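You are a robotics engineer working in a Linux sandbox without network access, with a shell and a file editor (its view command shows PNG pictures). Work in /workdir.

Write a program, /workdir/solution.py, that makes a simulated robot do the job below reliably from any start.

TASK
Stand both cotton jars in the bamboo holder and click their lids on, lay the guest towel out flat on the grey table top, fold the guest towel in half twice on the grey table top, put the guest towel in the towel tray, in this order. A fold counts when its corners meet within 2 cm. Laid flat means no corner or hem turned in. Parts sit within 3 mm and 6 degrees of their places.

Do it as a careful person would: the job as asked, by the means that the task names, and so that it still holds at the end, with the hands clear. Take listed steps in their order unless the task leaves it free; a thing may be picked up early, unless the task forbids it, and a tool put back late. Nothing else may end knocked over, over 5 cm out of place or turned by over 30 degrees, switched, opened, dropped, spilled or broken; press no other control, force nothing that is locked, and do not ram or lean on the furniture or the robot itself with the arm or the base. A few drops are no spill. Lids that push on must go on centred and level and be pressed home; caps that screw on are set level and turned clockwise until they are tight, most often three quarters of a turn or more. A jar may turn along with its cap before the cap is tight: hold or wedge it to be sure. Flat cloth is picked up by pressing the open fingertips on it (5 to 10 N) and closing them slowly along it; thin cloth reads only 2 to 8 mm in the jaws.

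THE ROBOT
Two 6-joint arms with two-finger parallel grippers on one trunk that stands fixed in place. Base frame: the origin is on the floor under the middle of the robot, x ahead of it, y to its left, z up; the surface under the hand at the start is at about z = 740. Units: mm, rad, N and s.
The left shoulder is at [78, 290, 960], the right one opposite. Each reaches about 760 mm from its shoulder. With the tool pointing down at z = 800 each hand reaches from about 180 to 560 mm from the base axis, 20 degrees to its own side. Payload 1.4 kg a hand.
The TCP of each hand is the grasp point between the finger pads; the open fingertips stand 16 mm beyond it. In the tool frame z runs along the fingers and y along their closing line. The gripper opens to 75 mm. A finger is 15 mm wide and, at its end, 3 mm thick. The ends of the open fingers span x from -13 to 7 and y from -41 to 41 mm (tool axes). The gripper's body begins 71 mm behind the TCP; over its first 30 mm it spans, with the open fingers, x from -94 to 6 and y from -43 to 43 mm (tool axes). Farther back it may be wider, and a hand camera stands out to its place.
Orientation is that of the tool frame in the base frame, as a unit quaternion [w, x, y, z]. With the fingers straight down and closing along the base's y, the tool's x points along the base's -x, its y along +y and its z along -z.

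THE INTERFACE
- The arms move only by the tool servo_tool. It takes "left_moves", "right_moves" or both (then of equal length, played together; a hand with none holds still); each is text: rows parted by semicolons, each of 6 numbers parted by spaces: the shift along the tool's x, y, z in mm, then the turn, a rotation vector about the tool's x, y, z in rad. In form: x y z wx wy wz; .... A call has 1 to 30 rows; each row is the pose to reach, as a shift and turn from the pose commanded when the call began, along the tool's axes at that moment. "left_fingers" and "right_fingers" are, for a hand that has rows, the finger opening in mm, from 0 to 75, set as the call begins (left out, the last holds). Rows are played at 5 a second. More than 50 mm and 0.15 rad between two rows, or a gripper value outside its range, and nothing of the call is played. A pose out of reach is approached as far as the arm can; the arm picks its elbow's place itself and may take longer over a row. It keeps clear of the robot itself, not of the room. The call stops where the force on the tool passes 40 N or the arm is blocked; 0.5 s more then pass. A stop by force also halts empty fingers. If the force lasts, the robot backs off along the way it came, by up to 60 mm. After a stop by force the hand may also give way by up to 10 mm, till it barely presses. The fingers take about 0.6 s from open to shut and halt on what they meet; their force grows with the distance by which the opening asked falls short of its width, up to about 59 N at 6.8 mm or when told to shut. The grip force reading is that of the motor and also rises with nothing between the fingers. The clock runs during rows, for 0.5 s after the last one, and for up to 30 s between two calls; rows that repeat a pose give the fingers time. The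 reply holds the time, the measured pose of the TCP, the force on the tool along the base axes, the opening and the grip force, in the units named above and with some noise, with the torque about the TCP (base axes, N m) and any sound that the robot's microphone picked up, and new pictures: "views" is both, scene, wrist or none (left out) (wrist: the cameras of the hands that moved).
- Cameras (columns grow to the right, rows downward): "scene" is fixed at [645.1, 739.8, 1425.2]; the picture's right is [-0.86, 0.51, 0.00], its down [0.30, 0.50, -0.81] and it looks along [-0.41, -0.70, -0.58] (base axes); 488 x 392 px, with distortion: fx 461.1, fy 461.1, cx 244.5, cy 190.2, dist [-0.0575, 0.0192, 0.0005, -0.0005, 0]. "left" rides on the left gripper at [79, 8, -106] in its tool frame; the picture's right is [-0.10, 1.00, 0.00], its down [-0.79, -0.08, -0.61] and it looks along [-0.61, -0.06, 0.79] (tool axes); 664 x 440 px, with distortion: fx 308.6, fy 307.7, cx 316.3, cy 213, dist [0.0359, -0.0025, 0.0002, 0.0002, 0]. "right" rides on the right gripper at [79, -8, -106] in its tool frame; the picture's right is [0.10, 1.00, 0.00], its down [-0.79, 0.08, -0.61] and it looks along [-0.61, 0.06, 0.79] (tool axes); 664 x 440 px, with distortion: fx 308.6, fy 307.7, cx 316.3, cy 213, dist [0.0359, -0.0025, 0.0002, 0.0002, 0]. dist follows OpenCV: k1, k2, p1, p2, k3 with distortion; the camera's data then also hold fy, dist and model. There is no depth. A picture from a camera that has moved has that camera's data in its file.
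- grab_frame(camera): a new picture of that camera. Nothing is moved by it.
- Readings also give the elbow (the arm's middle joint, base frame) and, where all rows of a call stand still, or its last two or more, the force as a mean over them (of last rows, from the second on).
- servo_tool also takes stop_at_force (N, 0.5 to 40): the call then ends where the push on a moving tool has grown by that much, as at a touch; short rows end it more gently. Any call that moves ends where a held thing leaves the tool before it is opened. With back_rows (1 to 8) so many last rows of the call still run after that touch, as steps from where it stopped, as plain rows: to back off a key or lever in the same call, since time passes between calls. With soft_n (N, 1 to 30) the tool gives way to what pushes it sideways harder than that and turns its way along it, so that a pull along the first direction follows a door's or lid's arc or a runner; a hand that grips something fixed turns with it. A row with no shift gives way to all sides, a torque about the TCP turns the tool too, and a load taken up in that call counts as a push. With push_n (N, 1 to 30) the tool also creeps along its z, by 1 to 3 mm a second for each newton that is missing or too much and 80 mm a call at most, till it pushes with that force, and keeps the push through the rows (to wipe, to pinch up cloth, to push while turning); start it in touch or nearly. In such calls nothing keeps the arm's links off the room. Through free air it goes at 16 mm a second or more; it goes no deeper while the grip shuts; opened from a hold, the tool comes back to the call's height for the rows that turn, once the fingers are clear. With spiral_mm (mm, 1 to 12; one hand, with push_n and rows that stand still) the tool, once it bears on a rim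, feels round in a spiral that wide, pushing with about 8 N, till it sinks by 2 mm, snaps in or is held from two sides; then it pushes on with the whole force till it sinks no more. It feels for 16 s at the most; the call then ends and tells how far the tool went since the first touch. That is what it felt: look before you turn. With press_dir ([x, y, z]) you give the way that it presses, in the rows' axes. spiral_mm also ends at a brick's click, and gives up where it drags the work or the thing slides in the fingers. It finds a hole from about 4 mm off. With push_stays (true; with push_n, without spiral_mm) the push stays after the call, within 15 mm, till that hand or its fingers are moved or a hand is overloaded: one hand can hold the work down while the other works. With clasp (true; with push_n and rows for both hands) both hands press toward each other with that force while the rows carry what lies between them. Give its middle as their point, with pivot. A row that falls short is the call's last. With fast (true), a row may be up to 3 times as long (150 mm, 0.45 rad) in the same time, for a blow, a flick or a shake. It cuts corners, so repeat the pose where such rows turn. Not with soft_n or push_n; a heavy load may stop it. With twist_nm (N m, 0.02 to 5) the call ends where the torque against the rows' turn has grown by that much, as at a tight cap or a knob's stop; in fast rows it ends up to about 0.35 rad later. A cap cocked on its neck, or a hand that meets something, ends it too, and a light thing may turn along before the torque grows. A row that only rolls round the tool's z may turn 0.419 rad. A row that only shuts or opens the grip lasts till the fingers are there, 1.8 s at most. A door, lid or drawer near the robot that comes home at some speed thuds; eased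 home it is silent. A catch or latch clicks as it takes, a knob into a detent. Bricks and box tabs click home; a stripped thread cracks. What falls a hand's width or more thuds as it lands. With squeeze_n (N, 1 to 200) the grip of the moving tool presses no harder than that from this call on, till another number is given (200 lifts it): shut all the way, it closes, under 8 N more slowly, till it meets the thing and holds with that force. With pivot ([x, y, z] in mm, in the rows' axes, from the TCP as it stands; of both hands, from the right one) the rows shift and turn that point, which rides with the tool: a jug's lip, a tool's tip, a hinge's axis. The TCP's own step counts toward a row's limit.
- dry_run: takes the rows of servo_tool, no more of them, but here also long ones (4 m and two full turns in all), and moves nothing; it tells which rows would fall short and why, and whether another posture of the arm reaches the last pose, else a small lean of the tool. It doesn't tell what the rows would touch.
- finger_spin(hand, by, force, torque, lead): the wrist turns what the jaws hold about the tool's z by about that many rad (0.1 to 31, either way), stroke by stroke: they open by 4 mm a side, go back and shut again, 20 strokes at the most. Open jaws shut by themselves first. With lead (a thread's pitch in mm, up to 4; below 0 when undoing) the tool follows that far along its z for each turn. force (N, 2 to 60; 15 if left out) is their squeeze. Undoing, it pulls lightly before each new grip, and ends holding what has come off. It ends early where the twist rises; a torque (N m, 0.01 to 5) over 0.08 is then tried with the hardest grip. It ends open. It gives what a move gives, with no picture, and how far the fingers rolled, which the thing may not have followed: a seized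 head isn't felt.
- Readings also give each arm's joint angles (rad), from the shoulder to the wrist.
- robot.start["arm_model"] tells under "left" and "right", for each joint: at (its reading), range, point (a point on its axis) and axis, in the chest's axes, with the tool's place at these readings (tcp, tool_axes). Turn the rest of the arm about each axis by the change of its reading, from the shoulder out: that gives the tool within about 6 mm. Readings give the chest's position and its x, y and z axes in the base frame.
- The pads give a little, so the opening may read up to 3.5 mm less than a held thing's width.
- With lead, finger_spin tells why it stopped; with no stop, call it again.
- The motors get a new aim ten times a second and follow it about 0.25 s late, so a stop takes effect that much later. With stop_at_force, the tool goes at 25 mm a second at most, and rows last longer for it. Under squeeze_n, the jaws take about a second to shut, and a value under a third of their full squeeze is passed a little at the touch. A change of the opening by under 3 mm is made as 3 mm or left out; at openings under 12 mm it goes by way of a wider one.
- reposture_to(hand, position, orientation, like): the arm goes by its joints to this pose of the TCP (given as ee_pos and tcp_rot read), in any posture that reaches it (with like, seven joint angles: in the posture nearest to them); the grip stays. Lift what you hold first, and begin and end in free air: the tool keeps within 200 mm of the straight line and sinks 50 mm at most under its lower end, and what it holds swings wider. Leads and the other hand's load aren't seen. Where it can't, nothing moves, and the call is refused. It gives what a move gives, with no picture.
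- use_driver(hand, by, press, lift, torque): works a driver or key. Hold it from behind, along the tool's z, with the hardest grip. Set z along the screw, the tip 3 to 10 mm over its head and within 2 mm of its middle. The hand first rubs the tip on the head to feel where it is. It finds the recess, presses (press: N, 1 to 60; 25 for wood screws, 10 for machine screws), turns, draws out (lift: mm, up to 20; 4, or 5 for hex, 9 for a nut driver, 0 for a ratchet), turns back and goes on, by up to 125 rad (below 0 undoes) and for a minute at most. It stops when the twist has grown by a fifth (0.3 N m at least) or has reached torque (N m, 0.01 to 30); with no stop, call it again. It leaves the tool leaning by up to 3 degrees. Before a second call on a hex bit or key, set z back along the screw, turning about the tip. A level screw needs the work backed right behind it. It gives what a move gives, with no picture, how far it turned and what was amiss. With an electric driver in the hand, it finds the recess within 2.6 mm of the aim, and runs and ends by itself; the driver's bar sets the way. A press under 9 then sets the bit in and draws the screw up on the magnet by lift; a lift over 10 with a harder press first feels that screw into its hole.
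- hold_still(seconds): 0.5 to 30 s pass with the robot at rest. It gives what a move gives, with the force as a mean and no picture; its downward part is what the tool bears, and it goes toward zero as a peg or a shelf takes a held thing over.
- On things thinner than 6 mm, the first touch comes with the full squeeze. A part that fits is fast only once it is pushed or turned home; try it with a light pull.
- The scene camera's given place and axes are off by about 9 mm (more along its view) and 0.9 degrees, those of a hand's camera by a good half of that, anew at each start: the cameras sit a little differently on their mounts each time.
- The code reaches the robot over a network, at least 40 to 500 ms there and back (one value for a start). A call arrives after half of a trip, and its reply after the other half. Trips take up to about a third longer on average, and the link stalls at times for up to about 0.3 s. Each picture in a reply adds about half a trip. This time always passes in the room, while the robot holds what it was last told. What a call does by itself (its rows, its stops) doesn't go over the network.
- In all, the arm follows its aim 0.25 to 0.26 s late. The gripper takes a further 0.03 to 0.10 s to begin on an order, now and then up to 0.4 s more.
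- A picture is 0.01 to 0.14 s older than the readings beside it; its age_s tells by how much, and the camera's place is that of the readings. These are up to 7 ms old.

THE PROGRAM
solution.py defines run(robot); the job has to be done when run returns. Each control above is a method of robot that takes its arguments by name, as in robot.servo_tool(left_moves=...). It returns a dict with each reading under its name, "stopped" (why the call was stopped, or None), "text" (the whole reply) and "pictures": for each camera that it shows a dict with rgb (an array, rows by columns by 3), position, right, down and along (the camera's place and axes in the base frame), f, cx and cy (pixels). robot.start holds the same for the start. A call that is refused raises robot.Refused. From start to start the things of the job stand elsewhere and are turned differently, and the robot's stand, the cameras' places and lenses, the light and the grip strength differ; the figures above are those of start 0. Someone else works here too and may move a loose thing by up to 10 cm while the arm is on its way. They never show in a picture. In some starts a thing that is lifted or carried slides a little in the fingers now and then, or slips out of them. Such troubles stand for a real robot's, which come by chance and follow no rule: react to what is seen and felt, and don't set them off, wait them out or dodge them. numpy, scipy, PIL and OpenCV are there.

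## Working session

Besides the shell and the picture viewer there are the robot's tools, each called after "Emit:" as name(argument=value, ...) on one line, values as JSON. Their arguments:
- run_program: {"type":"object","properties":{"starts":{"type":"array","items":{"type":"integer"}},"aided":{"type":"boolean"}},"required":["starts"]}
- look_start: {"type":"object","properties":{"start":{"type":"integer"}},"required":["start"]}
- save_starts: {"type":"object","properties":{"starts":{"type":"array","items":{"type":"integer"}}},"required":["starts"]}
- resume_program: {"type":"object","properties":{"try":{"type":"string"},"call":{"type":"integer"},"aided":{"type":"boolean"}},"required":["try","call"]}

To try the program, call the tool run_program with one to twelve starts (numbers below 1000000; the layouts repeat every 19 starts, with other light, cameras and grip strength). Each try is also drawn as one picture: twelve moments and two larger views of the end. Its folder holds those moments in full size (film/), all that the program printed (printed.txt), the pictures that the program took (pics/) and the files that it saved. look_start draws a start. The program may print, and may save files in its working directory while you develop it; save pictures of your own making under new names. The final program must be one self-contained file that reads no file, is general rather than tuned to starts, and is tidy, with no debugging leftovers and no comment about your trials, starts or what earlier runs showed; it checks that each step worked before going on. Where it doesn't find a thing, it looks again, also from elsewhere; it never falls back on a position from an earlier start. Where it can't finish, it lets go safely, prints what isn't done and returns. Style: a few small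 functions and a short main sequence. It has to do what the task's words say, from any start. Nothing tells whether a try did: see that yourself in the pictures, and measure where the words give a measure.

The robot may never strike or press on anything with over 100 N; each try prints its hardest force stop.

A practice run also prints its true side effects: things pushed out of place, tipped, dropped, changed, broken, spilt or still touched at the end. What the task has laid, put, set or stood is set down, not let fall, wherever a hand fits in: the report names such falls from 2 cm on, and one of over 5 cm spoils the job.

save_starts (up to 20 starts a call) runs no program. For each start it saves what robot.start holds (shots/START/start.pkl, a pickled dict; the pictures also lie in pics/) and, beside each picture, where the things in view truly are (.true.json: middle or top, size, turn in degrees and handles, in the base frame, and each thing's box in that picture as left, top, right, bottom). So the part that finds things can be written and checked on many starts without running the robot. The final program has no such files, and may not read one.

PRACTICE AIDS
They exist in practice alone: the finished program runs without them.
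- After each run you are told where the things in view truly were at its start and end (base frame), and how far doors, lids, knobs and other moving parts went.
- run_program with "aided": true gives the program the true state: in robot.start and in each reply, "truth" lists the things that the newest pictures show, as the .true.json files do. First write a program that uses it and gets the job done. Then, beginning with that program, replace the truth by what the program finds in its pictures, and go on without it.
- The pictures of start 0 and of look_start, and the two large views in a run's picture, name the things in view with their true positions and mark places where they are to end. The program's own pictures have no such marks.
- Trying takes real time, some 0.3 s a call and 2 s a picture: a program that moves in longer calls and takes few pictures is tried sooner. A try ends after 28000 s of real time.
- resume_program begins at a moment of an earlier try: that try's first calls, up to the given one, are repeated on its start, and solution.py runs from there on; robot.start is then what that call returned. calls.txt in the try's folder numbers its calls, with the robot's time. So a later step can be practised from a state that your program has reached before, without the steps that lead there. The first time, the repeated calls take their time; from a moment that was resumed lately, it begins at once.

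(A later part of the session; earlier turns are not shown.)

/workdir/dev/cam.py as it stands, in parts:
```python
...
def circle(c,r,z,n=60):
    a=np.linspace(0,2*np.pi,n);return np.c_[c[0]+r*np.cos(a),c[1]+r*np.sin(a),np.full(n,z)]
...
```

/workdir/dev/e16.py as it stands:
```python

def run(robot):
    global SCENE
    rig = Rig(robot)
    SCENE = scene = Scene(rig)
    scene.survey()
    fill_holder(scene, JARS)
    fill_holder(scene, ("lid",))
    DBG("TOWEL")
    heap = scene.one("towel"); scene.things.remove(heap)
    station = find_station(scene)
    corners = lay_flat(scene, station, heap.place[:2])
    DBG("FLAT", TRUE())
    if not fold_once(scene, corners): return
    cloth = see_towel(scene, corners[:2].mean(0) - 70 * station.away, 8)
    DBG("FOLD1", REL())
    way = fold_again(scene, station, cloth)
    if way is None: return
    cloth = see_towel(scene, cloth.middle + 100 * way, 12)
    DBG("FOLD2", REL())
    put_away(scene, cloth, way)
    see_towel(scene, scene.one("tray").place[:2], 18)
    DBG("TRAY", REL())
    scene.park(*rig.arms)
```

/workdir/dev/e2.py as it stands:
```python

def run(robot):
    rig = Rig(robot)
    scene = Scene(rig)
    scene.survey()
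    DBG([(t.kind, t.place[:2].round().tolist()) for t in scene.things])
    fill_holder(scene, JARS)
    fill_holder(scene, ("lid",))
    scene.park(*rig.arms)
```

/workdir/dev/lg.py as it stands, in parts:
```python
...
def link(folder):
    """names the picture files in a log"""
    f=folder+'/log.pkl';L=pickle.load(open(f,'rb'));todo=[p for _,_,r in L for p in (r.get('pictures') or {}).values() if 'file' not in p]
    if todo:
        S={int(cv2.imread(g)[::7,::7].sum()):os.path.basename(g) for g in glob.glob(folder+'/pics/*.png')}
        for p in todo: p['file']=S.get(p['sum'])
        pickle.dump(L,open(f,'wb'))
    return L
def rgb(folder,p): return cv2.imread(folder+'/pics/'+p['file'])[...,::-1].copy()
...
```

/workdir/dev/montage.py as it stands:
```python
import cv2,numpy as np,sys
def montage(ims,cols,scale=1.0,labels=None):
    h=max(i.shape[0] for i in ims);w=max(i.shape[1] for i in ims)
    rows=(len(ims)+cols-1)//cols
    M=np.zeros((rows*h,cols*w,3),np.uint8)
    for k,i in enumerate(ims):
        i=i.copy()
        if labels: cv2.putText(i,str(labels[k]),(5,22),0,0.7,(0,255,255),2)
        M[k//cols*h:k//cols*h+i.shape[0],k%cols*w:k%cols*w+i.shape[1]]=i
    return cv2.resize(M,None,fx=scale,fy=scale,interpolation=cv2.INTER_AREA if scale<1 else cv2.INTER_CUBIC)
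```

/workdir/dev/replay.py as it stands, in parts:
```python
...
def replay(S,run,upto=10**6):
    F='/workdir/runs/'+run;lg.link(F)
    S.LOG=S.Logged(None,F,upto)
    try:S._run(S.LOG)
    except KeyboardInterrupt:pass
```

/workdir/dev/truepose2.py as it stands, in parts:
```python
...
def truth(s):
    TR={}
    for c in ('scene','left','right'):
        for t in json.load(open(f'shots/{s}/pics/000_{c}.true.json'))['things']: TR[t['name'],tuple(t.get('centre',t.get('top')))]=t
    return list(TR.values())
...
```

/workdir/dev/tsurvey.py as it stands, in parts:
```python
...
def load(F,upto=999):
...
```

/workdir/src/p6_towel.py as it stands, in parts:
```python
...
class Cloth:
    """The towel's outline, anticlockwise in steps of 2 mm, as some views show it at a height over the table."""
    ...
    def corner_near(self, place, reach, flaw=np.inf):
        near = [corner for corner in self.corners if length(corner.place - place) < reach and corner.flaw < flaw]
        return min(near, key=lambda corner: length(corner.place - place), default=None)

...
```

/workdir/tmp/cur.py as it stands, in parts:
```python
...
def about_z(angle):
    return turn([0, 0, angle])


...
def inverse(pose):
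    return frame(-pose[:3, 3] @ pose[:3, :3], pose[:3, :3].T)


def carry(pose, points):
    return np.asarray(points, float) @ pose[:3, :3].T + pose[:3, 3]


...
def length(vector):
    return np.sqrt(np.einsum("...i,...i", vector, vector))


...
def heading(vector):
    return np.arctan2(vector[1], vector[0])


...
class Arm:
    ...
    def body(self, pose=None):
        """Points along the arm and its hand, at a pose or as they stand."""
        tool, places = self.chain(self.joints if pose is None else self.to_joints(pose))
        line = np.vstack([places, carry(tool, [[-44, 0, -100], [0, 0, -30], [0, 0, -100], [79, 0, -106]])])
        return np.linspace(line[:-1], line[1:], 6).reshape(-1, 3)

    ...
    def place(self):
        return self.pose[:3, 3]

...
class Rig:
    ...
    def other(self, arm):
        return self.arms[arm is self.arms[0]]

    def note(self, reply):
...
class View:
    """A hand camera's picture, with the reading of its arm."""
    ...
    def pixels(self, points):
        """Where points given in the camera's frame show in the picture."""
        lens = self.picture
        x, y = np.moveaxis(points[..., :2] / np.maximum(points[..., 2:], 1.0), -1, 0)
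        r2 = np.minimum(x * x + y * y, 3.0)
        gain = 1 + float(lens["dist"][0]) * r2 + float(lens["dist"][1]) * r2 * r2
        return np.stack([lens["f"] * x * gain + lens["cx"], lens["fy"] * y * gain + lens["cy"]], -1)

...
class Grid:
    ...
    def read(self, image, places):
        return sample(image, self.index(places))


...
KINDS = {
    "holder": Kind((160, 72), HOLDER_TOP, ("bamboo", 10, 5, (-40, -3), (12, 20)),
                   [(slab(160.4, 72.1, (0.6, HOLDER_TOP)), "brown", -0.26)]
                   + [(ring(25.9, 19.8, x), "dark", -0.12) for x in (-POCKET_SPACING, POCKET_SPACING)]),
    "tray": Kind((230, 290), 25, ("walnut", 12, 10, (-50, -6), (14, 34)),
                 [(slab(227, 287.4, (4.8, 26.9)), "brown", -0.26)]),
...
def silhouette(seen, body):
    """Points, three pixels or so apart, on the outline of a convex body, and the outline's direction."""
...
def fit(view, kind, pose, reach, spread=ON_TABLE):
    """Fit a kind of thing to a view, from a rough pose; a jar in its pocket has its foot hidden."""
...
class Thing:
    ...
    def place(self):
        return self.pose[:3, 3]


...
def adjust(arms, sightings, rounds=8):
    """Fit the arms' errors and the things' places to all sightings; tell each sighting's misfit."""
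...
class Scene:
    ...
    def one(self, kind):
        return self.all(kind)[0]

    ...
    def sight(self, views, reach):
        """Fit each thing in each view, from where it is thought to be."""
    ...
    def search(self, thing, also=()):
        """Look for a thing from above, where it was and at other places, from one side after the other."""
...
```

```bash
cd /workdir; cat dev/logwrap.py; cat dev/lg.py dev/replay.py dev/tops.py dev/snaps.py dev/mock.py dev/mock2.py; ls runs | tail -20; ls runs/036_start0 | head -40
```

```text
# ---------------------------------------------------------------- DEV ONLY
import pickle, time, traceback, os, glob
np.set_printoptions(precision=1, suppress=True, linewidth=200)
def _load(folder):
    L = pickle.load(open(folder + '/log.pkl', 'rb'))
    return L
def _pics(folder, r):
    r = dict(r)
    if r.get('pictures'):
        r['pictures'] = {k: dict(v, rgb=cv2.imread('%s/pics/%s' % (folder, v['file']))[..., ::-1].copy()) for k, v in r['pictures'].items()}
    return r
class Logged:
    def __init__(s, robot, folder=None, upto=0):
        s.robot = robot; s.log = []; s.n = 0; s.folder = folder; s.old = _load(folder)[:upto + 1] if folder else []
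        s.Refused = robot.Refused if robot else ValueError; s.t0 = time.time()
        s.start = _pics(folder, s.old[0][2]) if folder else robot.start
        s.keep('start', {}, s.start)
    def keep(s, name, k, r):
        r = dict(r); s.last = r
        if r.get('pictures'):
            if len(s.log) < len(s.old): r['pictures'] = s.old[len(s.log)][2]['pictures']
            else:
                r['pictures'] = {c: dict({a: b for a, b in p.items() if a != 'rgb'}, sum=int(p['rgb'][::7, ::7].sum())) for c, p in r['pictures'].items()}
        s.log.append((name, k, r))
    def __getattr__(s, name):
        def call(**k):
            if len(s.log) < len(s.old): r = _pics(s.folder, s.old[len(s.log)][2])
            elif s.robot is None: raise KeyboardInterrupt
            else: r = getattr(s.robot, name)(**k)
            s.keep(name, k, r); return r
        return call
    def save(s): pickle.dump(s.log, open('log.pkl', 'wb'))
_run = run
def run(robot):
    global LOG
    LOG = Logged(robot, *RESUME)
    try: _run(LOG)
    except Exception as e: open('err.txt', 'w').write(traceback.format_exc()); print(repr(e)[:100], [f.name for f in traceback.extract_tb(e.__traceback__)][2:8])
    finally: LOG.save(); 'SCENE' in globals() and save_state(); print('calls', len(LOG.log), 'clock', LOG.last.get('clock'), 'real %.0f' % (time.time() - LOG.t0))
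RESUME = ()
def DBG(*a):
    with open('dbg.txt', 'a') as f: print('[%d]' % (len(LOG.log) - 1), *['%.1f' % x if isinstance(x, float) else x for x in a], file=f)
def NEWS():
    r = LOG.last
    return {k: r[k] for k in r if k not in LOG.start and k not in ('truth',) and 'mean force' not in k and 'joints allow' not in k and 'so far' not in k} or ''
def true_towel():
    """the towel's own corners, in the program's frame"""
    seen = dict(SEEN)
    for _, _, r in LOG.log:
        for t in r.get('truth') or []: seen[t['name']] = t
    if 'guest towel' not in seen or 'towel tray' not in seen or 'bamboo holder' not in seen: return None
    A = np.array([seen[n]['centre'][:2] for n in ('bamboo holder', 'towel tray')]); B = np.array([SCENE.one(k).place[:2] for k in ('holder', 'tray')])
    R = about_z(heading(B[1] - B[0]) - heading(A[1] - A[0]))
    return (np.array(seen['guest towel']['own_corners']) - np.r_[A.mean(0), 0]) @ R.T + np.r_[B.mean(0), 0], seen['guest towel']['lies_open']
def TRUE(*arms):
    t = true_towel()
    if t is None: return ''
    return ' '.join([str(t[0].round().astype(int).tolist()).replace(' ', ''), str(t[1])] + ['%s%s' % (a.name[0], str(fingertips(a.pose).round().astype(int).tolist()).replace(' ', '')) for a in arms])
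def SHOW(views, cloth):
    g = cloth.grid; tot = 0; w = 1e-6
    for v in views:
        im = []
        for c in range(3):
            x, s = v.from_above(v.picture['rgb'][..., c] / v.arm.white[c], g, TABLE + 2); im.append(x)
        tot = tot + np.dstack(im) * s[..., None] ** 8; w = w + s[..., None] ** 8
    im = np.ascontiguousarray(np.clip(tot / w * 210, 0, 255).astype(np.uint8)[..., ::-1])
    for p, h in zip(cloth.outline, cloth.hidden): im[tuple(g.index(p).round().astype(int).clip(0, len(im) - 1)[::-1])] = (255, 0, 255) if h else (0, 0, 0)
    im = np.ascontiguousarray(im.swapaxes(0, 1)[::-1, ::-1])
    px = lambda p: (len(im) - 1 - g.index(p)[::-1]).round().astype(int).tolist()
    for c in cloth.corners:
        cv2.line(im, px(c.place), px(c.place + 45 * c.inward), (0, 255, 255), 1); cv2.putText(im, '%.1f' % c.flaw, px(c.place - 25 * c.inward), 0, 0.4, (0, 0, 0))
    t = true_towel()
    if t:
        for k, p in enumerate(t[0]): cv2.circle(im, px(p), 2, (0, 0, 255), -1); cv2.putText(im, str(k), px(p + 6), 0, 0.4, (0, 0, 255))
    cv2.imwrite('top_%03d.png' % (len(LOG.log) - 1), im)
    DBG('seen', len(views), 'views', TRUE())
def variant(table):
    for k in range(1000):
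        try: os.mkdir('/workdir/tmp/queue/%d' % k)
        except FileExistsError: continue
        print('variant', k, table[k % len(table)]); DBG('variant', table[k % len(table)]); return table[k % len(table)]
def restore(run):
    """scene as at the end of a logged run, from its saved state"""
    global SCENE
    st = pickle.load(open('/workdir/runs/%s/state.pkl' % run, 'rb'))
    rig = Rig(LOG); SCENE = Scene(rig)
    for a, d in zip(rig.arms, st['arms']): a.errors, a.mount, a.white = d
    for k, p, s in st['things']: t = Thing(k, p); t.seat = s; SCENE.things.append(t)
    global SEEN; SEEN = st['truth']
    return rig, SCENE
SEEN = {}
def save_state(path='state.pkl'):
    seen = dict(SEEN)
    for _, _, r in LOG.log:
        for t in r.get('truth') or []: seen[t['name']] = t
    pickle.dump(dict(arms=[(a.errors, a.mount, a.white) for a in SCENE.rig.arms], things=[(t.kind, t.pose, t.seat) for t in SCENE.things], truth=seen), open(path, 'wb'))
def SNAP(tag, *arms):
    r = LOG.grab_frame(camera='scene')
    p = r['pictures']['scene']
    cv2.imwrite('snap_%03d_%s.png' % (len(LOG.log) - 1, tag), p['rgb'][..., ::-1])
    DBG(tag, TRUE(*arms))
def REL():
    t = true_towel()
    if t is None: return ''
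    T = t[0]; o = T[np.argmin(T[:, 2])]
    d = lambda a, b: int(round(length((T[a] - T[b])[:2])))
    return 'REL %s short pairs %d %d long pairs %d %d diag %d %d open %.2f' % (str([[int(round(v)) for v in (p - [o[0], o[1], 740])] for p in T]).replace(' ', ''), d(0, 1), d(2, 3), d(1, 2), d(0, 3), d(0, 2), d(1, 3), t[1])
import pickle,glob,os,cv2,numpy as np,sys
sys.path.insert(0,'/workdir/dev')
from montage import montage
def link(folder):
    """names the picture files in a log"""
    f=folder+'/log.pkl';L=pickle.load(open(f,'rb'));todo=[p for _,_,r in L for p in (r.get('pictures') or {}).values() if 'file' not in p]
    if todo:
        S={int(cv2.imread(g)[::7,::7].sum()):os.path.basename(g) for g in glob.glob(folder+'/pics/*.png')}
        for p in todo: p['file']=S.get(p['sum'])
        pickle.dump(L,open(f,'wb'))
    return L
def rgb(folder,p): return cv2.imread(folder+'/pics/'+p['file'])[...,::-1].copy()
if __name__=='__main__':
    cols=int(sys.argv[1]);sc=float(sys.argv[2]);ims=[];lab=[]
    for a in sys.argv[3:]:
        run,idx=a.split('=',1);F='/workdir/runs/'+run;L=link(F)
        P=[(i,c,p) for i,(_,_,r) in enumerate(L) for c,p in (r.get('pictures') or {}).items()]
        for i,c,p in P:
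            if eval(idx or '1'): ims.append(rgb(F,p)[...,::-1]);lab.append('%s:%d%s'%(run.split('start')[-1],i,c[0]))
    cv2.imwrite('/workdir/tmp/v.png',montage(ims,cols,sc,lab))
"""Offline replay of a logged run with the present source; hooks by monkeypatching."""
import sys,os;sys.path.insert(0,'/workdir/dev');sys.path.insert(0,'/workdir')
import lg
def load(main='dev/e2.py'):
    import glob,types
    src=''.join(open(f).read() for f in sorted(glob.glob('/workdir/src/p[1-6]_*.py')))+open('/workdir/'+main).read()+open('/workdir/dev/logwrap.py').read()
    open('/workdir/tmp/cur.py','w').write(src)
    sys.path.insert(0,'/workdir/tmp');import cur
    return cur
def replay(S,run,upto=10**6):
    F='/workdir/runs/'+run;lg.link(F)
    S.LOG=S.Logged(None,F,upto)
    try:S._run(S.LOG)
    except KeyboardInterrupt:pass
import sys,glob,cv2;sys.path.insert(0,'/workdir/dev')
from montage import montage
cols,sc=int(sys.argv[1]),float(sys.argv[2]);ims=[];lab=[]
for a in sys.argv[3:]:
    run,_,sel=a.partition('=')
    for d in sorted(glob.glob('/workdir/runs/'+run)):
        F=sorted(glob.glob(d+'/top_*.png'))
        for f in (eval('F[%s]'%sel) if sel else F):
            im=cv2.imread(f);ims.append(im[70:-70,70:-70]);lab.append(d.split('start')[-1]+':'+f[-7:-4])
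cv2.imwrite('/workdir/tmp/v.png',montage(ims,cols,sc,lab))
import sys,glob,cv2;sys.path.insert(0,'/workdir/dev')
from montage import montage
cols,sc=int(sys.argv[1]),float(sys.argv[2]);ims=[];lab=[]
x0,y0,x1,y1=map(int,sys.argv[3].split(','))
for a in sys.argv[4:]:
    run,_,sel=a.partition('=')
    for d in sorted(glob.glob('/workdir/runs/'+run)):
        F=sorted(glob.glob(d+'/snap_*.png'))
        for f in (eval('F[%s]'%sel) if sel else F):
            ims.append(cv2.imread(f)[y0:y1,x0:x1]);lab.append(f.split('snap_')[-1][:-4])
cv2.imwrite('/workdir/tmp/v.png',montage(ims,cols,sc,lab))
"""python3 dev/mock.py RUN CALL_INDEX_IN_LOG [n]: run solution.py on an ideal robot that starts from a logged reply"""
import sys,os,pickle,copy,shutil,numpy as np
sys.path.insert(0,'/workdir');from scipy.spatial.transform import Rotation as Ro
L=pickle.load(open('/workdir/runs/%s/log.pkl'%sys.argv[1],'rb'));r0=L[int(sys.argv[2])][2]
pic=next(p for _,_,r in L[::-1] for c,p in (r.get('pictures') or {}).items() if c!='scene')
class Mock:
    Refused=ValueError
    def __init__(s): s.start=dict(r0,pictures={});s.r=copy.deepcopy(s.start);s.r['stopped']=None
    def servo_tool(s,**k):
        r=copy.deepcopy(s.r);r['pictures']={}
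        for h in('left','right'):
            if h+'_moves' in k:
                rows=np.array([[float(v) for v in x.split()] for x in k[h+'_moves'].split(';')]);assert len(rows)<=30
                d=np.diff(np.vstack([np.zeros(6),rows]),axis=0);assert np.linalg.norm(d[:,:3],axis=1).max()<=50*(3 if k.get('fast') else 1),d
                q=r[h+'_tcp_rot'];R=Ro.from_quat([*q[1:],q[0]])
                r[h+'_ee_pos']=(np.array(r[h+'_ee_pos'])+R.apply(rows[-1,:3])).tolist();q=(R*Ro.from_rotvec(rows[-1,3:])).as_quat();r[h+'_tcp_rot']=[q[3],*q[:3]]
                if h+'_fingers' in k:r[h+'_opening']=max(4.5,k[h+'_fingers'])
                if k.get('views'):r['pictures'][h]=dict(pic,rgb=np.full((440,664,3),150,np.uint8))
        s.r=dict(r,pictures={});return r
    def grab_frame(s,camera):return dict(s.r,pictures={camera:dict(pic,rgb=np.zeros((392,488,3),np.uint8))})
import solution
for i in range(int(sys.argv[3]) if len(sys.argv)>3 else 1):
    shutil.rmtree('/workdir/tmp/mock',ignore_errors=True);os.mkdir('/workdir/tmp/mock');os.chdir('/workdir/tmp/mock');solution.run(Mock())
shutil.rmtree('/workdir/tmp/queue');os.mkdir('/workdir/tmp/queue')
"""python3 dev/mock2.py: the towel stage on an ideal robot, with made-up outlines"""
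import sys;sys.argv=['x','028_start9','17','0']
exec(open('/workdir/dev/mock.py').read().split('for i in range(int')[0])
import cv2;S=solution
shutil.rmtree('/workdir/tmp/mock',ignore_errors=True);os.mkdir('/workdir/tmp/mock');os.chdir('/workdir/tmp/mock')
R=lambda x0,x1,y0,y1:[(x0,y0),(x1,y0),(x1,y1),(x0,y1)]
states=[[(540,90),(520,-170),(400,-170),(340,-100),(370,0)],[(400,150),(480,-200),(400,-260),(320,-220)],[(570,160),(570,-270),(330,-140),(400,-60),(330,30)],R(320,560,-250,150),R(300,590,-261,151),R(300,455,-261,151),R(300,455,-60,151),R(330,545,-500,-350)]
cur=[None]
see=S.see_towel
def see2(*a,**k):
    cur[0]=states.pop(0) if len(states)>1 else states[0];return see(*a,**k)
S.see_towel=see2
def ev(views,colour,grid,z):
    im=np.full(grid.places.shape[:2],-1,np.float32);P=np.array(cur[0],float)
    if len(views)==1 and P[:,0].max()==590:P[:,0]=np.minimum(P[:,0],455)
    cv2.fillPoly(im,[grid.index(P).round().astype(np.int32)],1);return im
S.evidence=ev
S.Scene.survey=lambda self:(lambda r:(setattr(self,'things',r[1].things+[S.Thing('towel',S.frame([450,-70,740]))]),[setattr(a,'white',np.ones(3)*150) for a in self.rig.arms],setattr(S,'SCENE',self)))(S.restore('028_start9'))
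S.fill_holder=lambda *a:None
S.run(Mock());print(open('dbg.txt').read()[:int(os.environ.get('N',0))]);os.system('cat err.txt 2>/dev/null; cut -c1-70 dbg.txt | grep "ROUND\|FOLD\|TRAY\|no pose\|again\|peak"')
028_start9
029_start9
030_start9
031_start9
032_start9
033_start9
034_start9
035_start9
036_start0
036_start1
036_start10
036_start13
036_start14
036_start17
036_start2
036_start4
036_start5
036_start6
036_start7
036_start9
calls.txt
dbg.txt
err.txt
film
film.png
log.pkl
pics
printed.txt
solution.py
state.pkl
```

```bash
cd /workdir; cat runs/036_start0/dbg.txt | cut -c1-220; echo ------; cat runs/036_start13/dbg.txt | cut -c1-220
```

```text
[18] PLAN green jar left [ 20.  -22.2  -7.1] 0.7
[21] take green jar 1.1 [366.  175.6 740. ]
[23] take green jar 0.8 [365.8 176.3 740. ]
[24] at grip [ 1.3  0.4 -0.8]
[26] DROPPED 20.2 {'stopped in row 8 (left hand)': 'the held thing left the tool; the commanded pose is now the measured one'}
[28] lost
[34] PLAN green jar left [20.  -8.8 -7.2] 1.7
[36] take green jar None [535.3 226.1 740. ]
[36] lost
[40] PLAN green jar left [20.  -8.4 -7.2] 1.7
[42] take green jar None [530.7 230.7 740. ]
[42] lost
[46] PLAN green jar left [20.  -8.4 -7.2] 1.7
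[48] take green jar None [531.  230.5 740. ]
[48] lost
[52] PLAN green jar left [20.  -8.4 -7.2] 1.7
[54] take green jar None [530.2 230.2 740. ]
[54] lost
[58] PLAN green jar left [20.  -8.4 -7.2] 1.7
[60] take green jar None [530.7 230.5 740. ]
[60] lost
[64] PLAN green jar left [20.  -8.4 -7.2] 1.7
[66] take green jar None [531.  230.1 740. ]
[66] lost
[70] PLAN green jar left [20.  -8.4 -7.2] 1.7
[72] take green jar None [530.7 230.4 740. ]
[72] lost
[74] PLAN green jar left [20.  -8.6 -7.2] 1.7
[76] take green jar None [532.3 228.4 740. ]
[76] lost
[80] PLAN green jar left [20.  -8.4 -7.2] 1.7
[82] take green jar None [530.8 230.3 740. ]
[82] lost
[86] PLAN green jar left [20.  -8.4 -7.2] 1.7
[88] take green jar None [531.3 230.  740. ]
[88] lost
[90] PLAN green jar left [20.  -9.4 -7.2] 1.7
[92] take green jar None [529.9 222.2 740. ]
[92] lost
------
[18] PLAN green jar left [ 10.  -23.   -2.7] 0.5
[21] take green jar 1.0 [398.4 155.7 740. ]
[23] take green jar 53.4 [434.1 115.9 740. ]
[24] lost
[26] PLAN green jar left [ 10.  -26.1  -2.8] 0.5
[28] take green jar 0.9 [433.2 117.9 740. ]
[30] take green jar 0.0 [433.3 117.8 740. ]
[31] at grip [-0.2  0.3  0.9]
[34] held green jar [ 2.1 -0.  -0.2] [  0.    0.6 -27. ] 0.98
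[34] support holder 1.1 [541.6 233.3 740. ]
[36] down False [ 0.3  0.5 -0.1] [-8.7  0.1  1.7]
[39] holder 0.7
[39] confirm [-2.3  0.1  0. ]
[39] PLAN white jar left [ 10.   11.8 -13. ] 0.3
[41] take white jar 0.8 [449.6 380.8 740. ]
[43] take white jar 1.0 [449.  381.5 740. ]
[44] at grip [-0.7  0.5 -1.6]
[46] DROPPED 0.0 {'stopped in row 6 (left hand)': 'the held thing left the tool; the commanded pose is now the measured one'}
[48] lost
```

```bash
cd /workdir; cat runs/036_start0/printed.txt | tail -20; cat runs/036_start13/printed.txt | tail; python3 dev/lg.py 4 0.55 '036_start0=i in (23,27,28,30,32,34,36,38)' '036_start13=i in (43,46,47,48,50,52,54,56)'
```

```text
Failed('a green jar would not go into its place') ['fill_holder']
calls 97 clock 231.8 real 353
Failed('the white jar is not to be found') ['fill_holder', 'search']
calls 67 clock 170.5 real 308
```

View /workdir/tmp/v.png

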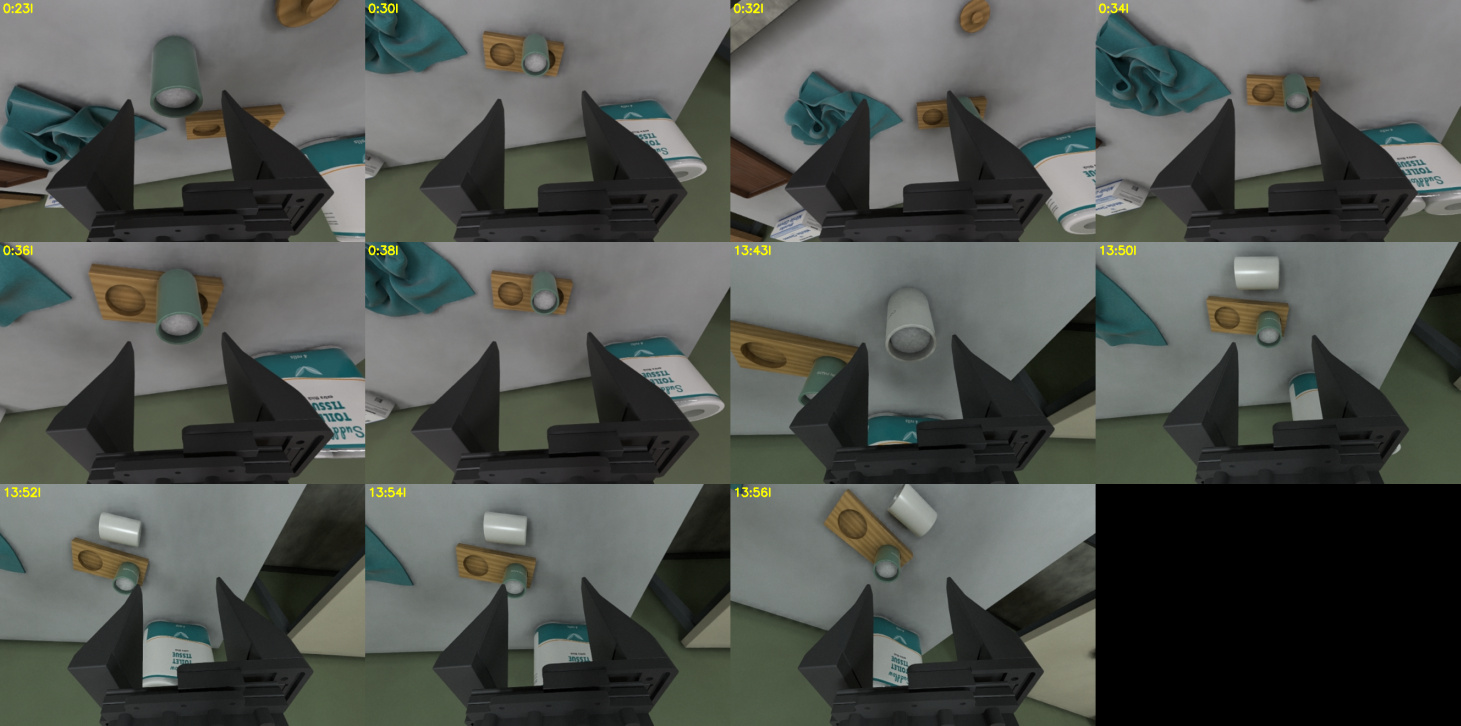

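```bash
cd /workdir; cat dev/tsurvey.py dev/errfit.py; python3 - <<'E'
import pickle,glob,numpy as np
np.set_printoptions(precision=3,suppress=True,linewidth=220)
for d in sorted(glob.glob('runs/036_start*')):
    st=pickle.load(open(d+'/state.pkl','rb'))
    print(d)
    for e,m,w in st['arms']: print('  ',e[:12])
print({k:v for k,v in st['truth'].items() if 'towel' in k or 'table' in k})
E
```

```text
import sys,time;sys.path.insert(0,'/workdir/dev')
from lg import *
for p in ('p1_geometry','p2_motion','p3_vision','p4_scene'): exec(compile(open(f'/workdir/src/{p}.py').read(),p,'exec'))
np.set_printoptions(precision=2,suppress=True,linewidth=200)
NAME={'bamboo holder':'holder','cotton bud jar':'white jar','cotton pad jar':'green jar','bamboo lid':'lid','towel tray':'tray','grey table top':'table'}
def load(F,upto=999):
    L=link(F)[:upto]
    class R: start=L[0][2]
    rig=Rig(R);views=[];truth={}
    for i,(_,_,r) in enumerate(L):
        if 'left_ee_pos' in r: rig.note(r)
        for t in r.get('truth') or []:
            c=t.get('centre',t.get('top'))
            if t['name'] in NAME: truth.setdefault((NAME[t['name']],round(c[0]/20),round(c[1]/20)),(NAME[t['name']],np.array(c[:2]),t.get('yaw')))
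        for a in rig.arms:
            p=(r.get('pictures') or {}).get(a.name)
            if p and i: views.append(View(a,dict(p,rgb=rgb(F,p)),rig.other(a).body()))
    return rig,views,list(truth.values())
def overlay(v,things):
    im=v.picture['rgb'][...,::-1].copy();im[~v.clear]//=2
    for t in things:
        seen=inverse(v.camera)@t.pose
        for body,_,_ in KINDS[t.kind].outlines:
            P=carry(seen,silhouette(seen,body)[0])
            for u in v.pixels(P[P[:,2]>30]):
                if abs(u).max()<2000: cv2.circle(im,(u*16).astype(int).tolist(),10,(0,0,255),-1,cv2.LINE_AA,4)
    return im
if __name__=='__main__':
  Z={};V,M=pickle.load(open('/workdir/tmp/grip.pkl','rb'))
  for run in sys.argv[1:]:
    s=int(run.split('start')[1]);rig,views,truth=load('/workdir/runs/'+run);t0=time.time();out=[]
    for k,a in enumerate(rig.arms):
        P=[v.picture for v in views if v.arm is a];
        if 0: m=M[2*s+k];ref=frame(CAMERA_MOUNT[a.name][:3,3]+m[:3],CAMERA_MOUNT[a.name][:3,:3]@turn(m[3:]*.01));out.append(twist_of(ref@inverse(a.mount))*[1,1,1,57,57,57])
    sc=Scene(rig);sc.calibrate(views);things=sc.things;S=sc.sightings;mis=adjust(rig.arms,S,1)
    A=[];B=[]
    for t in things:
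        c=[x for x in truth if x[0]==t.kind]
        A.append(t.place[:2]);B.append(min(c,key=lambda x:length(x[1]-t.place[:2]))[1] if c else t.place[:2])
    A=np.array(A);B=np.array(B);ok=length(A-B)<70;a0=A[ok].mean(0);b0=B[ok].mean(0);u,_,vt=np.linalg.svd((A[ok]-a0).T@(B[ok]-b0));E=(A-a0)@u@vt+b0-B
    print(run,'%.0fs'%(time.time()-t0),'mount',np.abs(out).max(0) if out else '','gauge',b0-a0,'mis',np.percentile(mis,[50,90,100]))
    print('   ',' '.join('%s[%d,%d]%.1f'%(t.kind,sum(x.thing is t and x.arm.side>0 for x in S),sum(x.thing is t and x.arm.side<0 for x in S),length(e)) for t,e in zip(things,E)))
    for x,m in zip(S,mis):
        d=twist_of(inverse(x.thing.pose)@x.arm.truly(x.joints)@x.arm.mount@x.fit.seen);Z.setdefault(x.thing.kind,[]).append([d[2],m,x.fit.matched,x.fit.shown])
    pickle.dump(([(a.errors,a.mount,a.white) for a in rig.arms],[(t.kind,t.pose) for t in things]),open(f'/workdir/tmp/cal{s}.pkl','wb'))
  for k,v in Z.items(): print(k,np.percentile(v,[10,50,90],axis=0).T.tolist().__repr__()[:0],*np.percentile(v,[10,50,90],axis=0).T)
  cv2.imwrite('/workdir/tmp/v.png',montage([overlay(v,things)[:330] for v in views],3,.8))
import sys;sys.path.insert(0,'/workdir/dev')
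from edge import *
from scipy.optimize import least_squares
np.set_printoptions(precision=2)
O=pickle.load(open('tmp/true.pkl','rb'))
def axes(h,q):
    s=SIGN[h];R=rz(s*q[0]);y=R[:,1];R4=R@ry(q[1]+q[2]+q[3]-np.pi);R5=R4@rx(-s*(q[4]-np.pi/2))
    return np.array([[0,0,s],y,y,y,-s*R4[:,0],-s*R5[:,2]])
def torque(h,q):
    p,R,P=fk(h,q,True);A=axes(h,q);piv=[np.r_[BASE[h],960],P[0],P[1],P[2],P[3],P[3]]
    C=[((P[0]+P[1])/2,1.3,1),((P[1]+P[2])/2,1.0,2),((P[2]+P[3])/2,.45,3),(P[3]+R[:,2]*15,.4,4),(P[3]+R@[8,0,80],.75,5)]
    return np.array([sum(A[j]@np.cross(c-piv[j],[0,0,-9.81*m]) for c,m,k in C if k>=j) for j in range(6)])/1000
for o in O: o['qq']=ik(o['h'],*o['tool']);o['tau']=torque(o['h'],o['qq'])
print(O[3]['tau'],O[3]['qq']-O[3]['q'])
def tool(o,x,mode):
    dq=x[:6]*.01+(x[6:12]*.001*o['tau'] if 'c' in mode else 0)
    p,R=fk(o['h'],o['qq']+dq)
    if 't' in mode: p=p+R@x[12:15];R=R@rv(x[15:18]*.01)
    if 'b' in mode: B=rv(x[21:24]*.01);c=np.r_[BASE[o['h']],960];p=c+B@(p-c)+x[18:21];R=B@R
    return p,R
def camp(o,x,mode):
    p,R=tool(o,x,mode);h=o['h'];m=o['m']
    return p+R@(NOM[h][0]+m[:3]),R@NOM[h][1]@rv(m[3:]*.01)
for s in (0,19,38):
  for h in HANDS:
    D=[o for o in O if o['s']==s and o['h']==h]
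    for o in D:
        f=lambda y:((project(o['pic'],(o['cam'][0]+y[:3],o['cam'][1]@rv(y[3:]*.01)),o['X'])-o['E'])*o['N']).sum(1)
        r0=f(np.zeros(6));J=np.array([f(np.eye(6)[i]*.01)-r0 for i in range(6)]).T*100;w=1/(1+(r0/.6)**2)
        H=J.T@(J*w[:,None])/30+np.eye(6)*1e-3;o['W']=np.linalg.cholesky(H).T
    for mode in ('','c','t','ct','cb','ctb'):
        def dev(o,x): c=camp(o,x,mode);return np.r_[c[0]-o['cam'][0],vec(o['cam'][1].T@c[1])*100]
        res=lambda x:np.r_[np.concatenate([o['W']@dev(o,x) for o in D]),x/np.r_[[5]*6,[20]*6,[5]*3,[3]*3,[5]*3,[3]*3]]
        r=least_squares(res,np.zeros(24),loss='soft_l1');dv=np.array([dev(o,r.x) for o in D])
        print(s,h[0],'%3s'%mode,'%5.0f'%r.cost,np.median(abs(dv),0),r.x[:6],r.x[7:12] if 'c' in mode else '',r.x[12:18] if 't' in mode else '',r.x[18:] if 'b' in mode else '')
runs/036_start0
   [-0.006 -0.002  0.002 -0.048  0.001 -0.04   5.784  1.404  1.909  0.001 -0.017  0.   ]
   [ 0.004 -0.003 -0.004 -0.111 -0.021 -0.007 -5.784 -1.405  2.727 -0.001 -0.012  0.   ]
runs/036_start1
   [-0.013  0.008 -0.01   0.11   0.012 -0.005  8.354 -0.698 -2.354 -0.006 -0.015  0.   ]
   [ 0.004  0.006 -0.008  0.011 -0.014 -0.045 -8.353  0.698 -3.959 -0.001 -0.021  0.   ]
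runs/036_start10
   [ 0.006 -0.009  0.01  -0.04   0.011 -0.052 -1.766 -0.025  2.821 -0.001 -0.008 -0.   ]
   [ 0.002 -0.006 -0.014 -0.011  0.004 -0.016  1.767  0.025 -3.952  0.001 -0.02   0.   ]
runs/036_start13
   [-0.004  0.012  0.002 -0.031 -0.023 -0.006  0.186  2.545  3.174 -0.002 -0.022  0.   ]
   [-0.004  0.01  -0.013 -0.01  -0.002 -0.002 -0.185 -2.545  0.597  0.002 -0.016 -0.   ]
runs/036_start14
   [ 0.001  0.012  0.011  0.054  0.004 -0.005  3.874  3.097 -2.225  0.005 -0.027  0.   ]
   [ 0.004  0.005 -0.014  0.009 -0.015  0.022 -3.875 -3.097  0.947  0.002 -0.012  0.   ]
runs/036_start17
   [-0.003  0.009  0.012  0.022 -0.026  0.021  0.986  4.723  2.234  0.005 -0.017  0.   ]
   [-0.004  0.007 -0.006  0.021 -0.029 -0.016 -0.985 -4.723 -1.083  0.001 -0.017 -0.   ]
runs/036_start2
   [ 0.005 -0.001 -0.001 -0.012  0.028  0.04   5.486 -0.722 -0.538 -0.002 -0.012 -0.   ]
   [ 0.014 -0.009 -0.016 -0.059  0.026 -0.079 -5.485  0.722  1.378  0.003 -0.002  0.   ]
runs/036_start4
   [ 0.005 -0.003 -0.005 -0.035  0.022  0.057 -5.666  1.263 -0.051 -0.003 -0.005 -0.   ]
   [-0.003  0.004 -0.005 -0.011 -0.023 -0.052  5.667 -1.263  0.188 -0.    -0.026 -0.   ]
runs/036_start5
   [ 0.003  0.004  0.001 -0.007  0.004  0.062 -2.105  1.533  0.097 -0.003 -0.011 -0.   ]
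   [ 0.001 -0.011  0.004  0.004  0.008 -0.015  2.104 -1.532 -0.132 -0.    -0.016  0.   ]
runs/036_start6
   [-0.013  0.011  0.004 -0.05  -0.015 -0.029 17.789  1.192  4.396 -0.001 -0.018  0.   ]
   [  0.017  -0.003   0.004   0.001   0.006  -0.062 -17.789  -1.192  -1.416   0.001  -0.026   0.   ]
runs/036_start7
   [ 0.014 -0.006  0.003 -0.03   0.01   0.005 -2.879 -1.13   0.145 -0.001 -0.011 -0.   ]
   [ 0.009 -0.001 -0.015  0.028  0.06  -0.042  2.875  1.13  -1.536  0.001 -0.01   0.   ]
runs/036_start9
   [ 0.004 -0.003  0.002  0.039 -0.005 -0.045  6.992 -0.239 -2.62   0.004 -0.015 -0.   ]
   [ 0.014 -0.     0.004 -0.022  0.045  0.009 -6.99   0.239 -0.206  0.001 -0.02   0.   ]
{'guest towel': {'name': 'guest towel', 'centre': [383.0, -57.0, 783.0], 'corners': [[517.0, -257.0, 750.0], [500.0, 154.0, 744.0], [295.0, 136.0, 853.0], [305.0, -269.0, 866.0]], 'top_z': 883.0, 'own_corners': [[517.0, -257.0, 750.0], [305.0, -258.0, 876.0], [301.0, 143.0, 865.0], [500.0, 154.0, 744.0]], 'lies_open': 0.75}, 'grey table top': {'name': 'grey table top', 'top': [588.0, -50.0, 740.0], 'size': [1380.0, 680.0], 'yaw': -90.0}, 'towel tray': {'name': 'towel tray', 'centre': [434.0, -437.0, 752.0], 'size': [230.0, 290.0, 25.0], 'yaw': -93.0, 'tilt': 0, 'foot_top_z': [740.0, 765.0]}}
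```

```bash
cd /workdir; cat > tmp/r1.py <<'E'
import sys,os,pickle,re;sys.path.insert(0,'/workdir/dev')
import replay
S=replay.load('dev/e16.py')
os.makedirs('/workdir/tmp/rp',exist_ok=True);os.chdir('/workdir/tmp/rp')
for run in sys.argv[1:]:
    n=int(re.search(r'\[(\d+)\] TOWEL',open('/workdir/runs/%s/dbg.txt'%run).read()).group(1))
    def stop(*a): raise KeyboardInterrupt
    S.find_station=stop
    replay.replay(S,run,n)
    sc=S.SCENE;sc.rig.robot=None;sc.rig.reply=None
    pickle.dump(sc,open('/workdir/tmp/rp/%s.pkl'%run,'wb'));print(run,n,len(S.LOG.log),len(sc.sightings),flush=True)
E
export OMP_NUM_THREADS=1
(python3 tmp/r1.py 036_start{1,2,4,5,6} > tmp/o1.txt 2>&1 &) ; sleep 2; time python3 tmp/r1.py 036_start{7,9,10,14,17}; cat tmp/o1.txt
```

```text
036_start7 103 104 115
036_start9 80 81 112
036_start10 83 84 83
036_start14 73 74 98
036_start17 73 74 99
036_start1 90 91 95
036_start2 73 74 99
036_start4 83 84 114
036_start5 99 100 111
real	3m0.313s
user	2m56.685s
sys	0m1.224s
```

```bash
cd /workdir; cat tmp/o1.txt; cat > tmp/r2.py <<'E'
import sys,os,pickle,re;sys.path.insert(0,'/workdir/dev')
import replay,lg,numpy as np
S=replay.load('dev/e16.py')
np.set_printoptions(precision=1,suppress=True,linewidth=200)
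def load(run):
    sc=pickle.load(open('/workdir/tmp/rp/%s.pkl'%run,'rb'));F='/workdir/runs/'+run;L=lg.link(F)
    n=int(re.search(r'\[(\d+)\] TOWEL',open(F+'/dbg.txt').read()).group(1))
    views=[];seen={}
    for i,(_,_,r) in enumerate(L):
        for t in r.get('truth') or []: seen[t['name']]=t
        if i>n and r.get('pictures'):
            sc.rig.note(r)
            for a in sc.rig.arms:
                p=r['pictures'].get(a.name)
                if p: v=S.View(a,dict(p,rgb=lg.rgb(F,p)),sc.rig.other(a).body());v.i=i;v.truth=dict(seen);views.append(v)
    return sc,views
def gauge(sc,seen):
    A=np.array([seen[n]['centre'][:2] for n in ('bamboo holder','towel tray')]);B=np.array([sc.one(k).place[:2] for k in('holder','tray')])
    R=S.about_z(S.heading(B[1]-B[0])-S.heading(A[1]-A[0]))
    return (lambda P:(np.array(P)-np.r_[A.mean(0),0])@R.T+np.r_[B.mean(0),0]),S.length(B[1]-B[0])-S.length(A[1]-A[0])
def errors(sc,views):
    E={'left':[],'right':[]}
    for v in views:
        t=v.truth['guest towel']
        if t['lies_open']<0.8: continue
        g,d=gauge(sc,v.truth);T=g(t['own_corners'])
        try:c=S.Cloth([v],T.mean(0)[:2])
        except S.Failed: continue
        for p in T:
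            k=c.corner_near(p[:2],50,2.5)
            if k and p[2]<746:E[v.arm.name].append(k.place-p[:2])
    return ' '.join('%s n=%d %s +-%s'%(h,len(e),np.median(e,0),np.median(abs(e-np.median(e,0)),0)*1.5) for h,e in E.items() if e)+' d=%.1f'%d
if __name__=='__main__':
  for run in sys.argv[1:]:
    sc,views=load(run)
    good=[v for v in views if v.truth['guest towel']['lies_open']>0.8][:10]
    cnt=lambda:' '.join('%s[%d,%d]'%(k[:4],*[sum(s.thing.kind==k and s.arm is a for s in sc.sightings) for a in sc.rig.arms]) for k in S.NEEDED)
    print(run,cnt());print('  before',errors(sc,good) if good else '')
    old=list(sc.sightings)
    for reach in (35,15,6):
        sc.sightings=old+sc.sight(views[:14],reach);mis=S.adjust(sc.rig.arms,sc.sightings,4)
    print('  ',cnt(),np.percentile(mis,[50,90,100]),[a.errors[6:9] for a in sc.rig.arms]);print('  after ',errors(sc,good) if good else '',flush=True)
E
export OMP_NUM_THREADS=1
(python3 tmp/r2.py 036_start{1,2,4,5,6} > tmp/o1.txt 2>&1 &) ; sleep 2; time python3 tmp/r2.py 036_start{7,9,10,14,17}; sleep 5; cat tmp/o1.txt
```

```text
036_start1 90 91 95
036_start2 73 74 99
036_start4 83 84 114
036_start5 99 100 111
036_start6 73 74 69
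036_start7 tabl[27,8] hold[22,2] tray[9,6] lid[21,5] gree[8,2] whit[5,0]
  before left n=1 [ 3.7 -4.7] +-[0. 0.] right n=2 [0.6 0.1] +-[1.  3.8] d=3.1
   tabl[33,8] hold[29,5] tray[15,12] lid[21,5] gree[8,2] whit[5,0] [ 3.3  7.1 20.9] [array([-3. , -1.4,  0.1]), array([ 3. ,  1.4, -1.9])]
  after  left n=2 [ 2.  -2.6] +-[1.  2.4] right n=2 [-0.   3.1] +-[1.4 1. ] d=2.0
036_start9 tabl[18,9] hold[26,2] tray[2,8] lid[28,0] gree[8,2] whit[8,1]
  before left n=1 [ 1.6 -9.2] +-[0. 0.] d=-12.0
   tabl[23,17] hold[31,5] tray[6,15] lid[28,0] gree[8,2] whit[8,1] [ 3.   6.4 21.1] [array([ 7.4, -0.1, -2.4]), array([-7.4,  0.1, -0.2])]
  after  left n=1 [ 1.1 -9.6] +-[0. 0.] d=-11.4
036_start10 tabl[13,6] hold[23,3] tray[1,7] lid[15,1] gree[5,1] whit[7,1]
  before left n=1 [2.1 0.6] +-[0. 0.] right n=1 [ 1.7 -0.9] +-[0. 0.] d=3.1
   tabl[16,15] hold[28,7] tray[6,13] lid[15,1] gree[5,1] whit[7,1] [ 2.8  8.3 17.5] [array([-1.5,  0. ,  2.6]), array([ 1.5, -0. , -5.5])]
  after   d=2.1
036_start14 tabl[19,9] hold[23,1] tray[1,6] lid[18,4] gree[6,2] whit[8,1]
  before left n=1 [ 2.6 -6.5] +-[0. 0.] d=1.4
   tabl[24,15] hold[26,5] tray[8,10] lid[18,4] gree[6,2] whit[8,1] [ 3.  7. 17.] [array([ 4. ,  3.1, -2.3]), array([-4. , -3.1,  0.8])]
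  after  left n=2 [ 3.9 -5.9] +-[2.3 1.4] d=1.6
036_start17 tabl[18,8] hold[16,0] tray[2,9] lid[23,4] gree[7,1] whit[10,1]
  before left n=1 [-2.6  2.5] +-[0. 0.] right n=4 [0.5 0.3] +-[2.2 1.1] d=3.9
   tabl[20,18] hold[16,2] tray[6,15] lid[23,4] gree[7,1] whit[10,1] [ 3.3  5.5 10.5] [array([1.2, 4.5, 2.1]), array([-1.2, -4.5, -1. ])]
  after  left n=7 [-0.5  0.7] +-[5.5 1.8] right n=2 [-7.9  0.3] +-[17.  1.] d=4.2
036_start1 tabl[9,22] hold[2,16] tray[0,0] lid[12,20] gree[2,5] whit[0,7]
  before left n=3 [ 5.  -2.3] +-[3.7 0.3] right n=1 [4.4 1.1] +-[0. 0.] d=7.0
   tabl[16,27] hold[7,21] tray[3,1] lid[12,20] gree[2,5] whit[0,7] [ 3.4  8.5 17.6] [array([ 8.5, -0.4, -3.6]), array([-8.5,  0.4, -3.5])]
  after  left n=4 [ 1.3 -1.4] +-[0.2 1.3] right n=4 [ 1.1 -2.1] +-[1.5 1.3] d=3.1
036_start2 tabl[17,9] hold[22,4] tray[1,6] lid[20,3] gree[7,1] whit[8,1]
  before  d=-1.1
   tabl[22,13] hold[27,8] tray[6,12] lid[20,3] gree[7,1] whit[8,1] [ 2.7  5.9 30.6] [array([ 5.3, -0.7, -0.6]), array([-5.3,  0.7,  0.4])]
  after  left n=1 [ 2.9 -0.2] +-[0. 0.] d=-0.1
036_start4 tabl[21,9] hold[23,2] tray[4,6] lid[17,7] gree[9,4] whit[9,3]
  before 
   tabl[29,11] hold[26,6] tray[9,12] lid[17,7] gree[9,4] whit[9,3] [ 3.1  7.1 19.7] [array([-5.7,  1.6, -0.2]), array([ 5.7, -1.6,  0.7])]
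  after  
036_start5 tabl[24,7] hold[21,2] tray[4,9] lid[21,3] gree[9,0] whit[10,1]
  before left n=2 [ 2.4 -3.8] +-[2.4 1.4] right n=5 [ 0.1 -0.4] +-[1.7 0.9] d=1.1
   tabl[28,15] hold[26,4] tray[10,11] lid[21,3] gree[9,0] whit[10,1] [ 3.2  6.4 50.4] [array([-2.3,  1.5, -0.4]), array([ 2.3, -1.5,  0.2])]
  after  left n=3 [ 0.1 -3.9] +-[0.2 1.7] right n=3 [ 1.2 -0.1] +-[2.8 0.1] d=0.1
036_start6 tabl[10,5] hold[17,0] tray[1,9] lid[15,0] gree[6,0] whit[6,0]
  before left n=1 [13.5 -6.6] +-[0. 0.] right n=1 [-38.4  -6.1] +-[0. 0.] d=6.7
   tabl[12,6] hold[18,0] tray[7,10] lid[15,0] gree[6,0] whit[6,0] [ 3.1  5.3 45.4] [array([17.7,  1.1,  4.1]), array([-17.7,  -1.1,  -0.8])]
  after  left n=1 [13.6 -6.5] +-[0. 0.] right n=1 [-37.3  -6.1] +-[0. 0.] d=6.6
real	0m32.343s
user	0m31.377s
sys	0m0.520s
```

```bash
cd /workdir; cat > tmp/r3.py <<'E'
import sys;sys.path.insert(0,'/workdir/tmp')
from r2 import *
import cv2
from montage import montage
def overlay(v,things):
    im=v.picture['rgb'][...,::-1].copy();im[~v.clear]//=2
    for t in things:
        seen=S.inverse(v.camera)@t.pose
        for body,_,_ in S.KINDS[t.kind].outlines:
            P=S.carry(seen,S.silhouette(seen,body)[0])
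            for u in v.pixels(P[P[:,2]>30]):
                if abs(u).max()<2000: cv2.circle(im,(u*16).astype(int).tolist(),14,(0,0,255),-1,cv2.LINE_AA,4)
    return im
if __name__=='__main__':
    sc,views=load(sys.argv[1])
    print([(t.kind,t.place) for t in sc.things]);print({k:v.get('centre',v.get('top')) for k,v in views[-1].truth.items()})
    for s in sc.sightings:
        if s.thing.kind in('table','tray'):print(s.arm.name,s.thing.kind,'%.2f %.2f'%(s.fit.shown,s.fit.matched))
    cv2.imwrite('/workdir/tmp/v.png',montage([overlay(v,sc.things)[:340] for v in views[:9]],3,.75,['%d%s'%(v.i,v.arm.name[0]) for v in views[:9]]))
E
python3 tmp/r3.py 036_start6
```

```text
[('table', array([517.8, 106. , 740. ])), ('holder', array([391.3, 494.8, 740. ])), ('tray', array([ 314.9, -274.6,  740. ])), ('white jar', array([398.6, 537.2, 748. ])), ('green jar', array([381.9, 452.5, 748. ])), ('lid', array([398.6, 537.2, 812. ])), ('lid', array([381.9, 452.5, 812. ]))]
{'bamboo holder': [365.0, 491.0, 750.0], 'cotton bud jar': [374.0, 533.0, 783.0], 'cotton pad jar': [356.0, 448.0, 783.0], 'bamboo lid': [374.0, 533.0, 826.0], 'guest towel': [408.0, 49.0, 777.0], 'grey table top': [488.0, 100.0, 740.0], 'tray': [338.0, -275.0, 746.0], 'towel tray': [338.0, -275.0, 752.0], 'box of nitrile gloves': [738.0, -400.0, 773.0], 'pack of toilet rolls': [738.0, 620.0, 840.0]}
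right tray 0.36 0.79
right table 0.12 0.52
right tray 0.77 0.88
left table 0.16 1.00
right tray 0.70 0.94
left table 0.05 1.00
left tray 0.13 0.64
right table 0.22 0.59
right tray 0.49 0.92
left table 0.07 0.54
right table 0.08 0.61
right tray 0.46 0.95
right tray 0.47 0.90
left table 0.16 1.00
right table 0.20 0.53
right tray 0.49 0.93
left table 0.13 0.89
right tray 0.27 0.94
left table 0.10 0.55
right table 0.06 0.60
right tray 0.50 0.89
left table 0.08 1.00
left table 0.08 1.00
left table 0.07 1.00
left table 0.05 1.00
```

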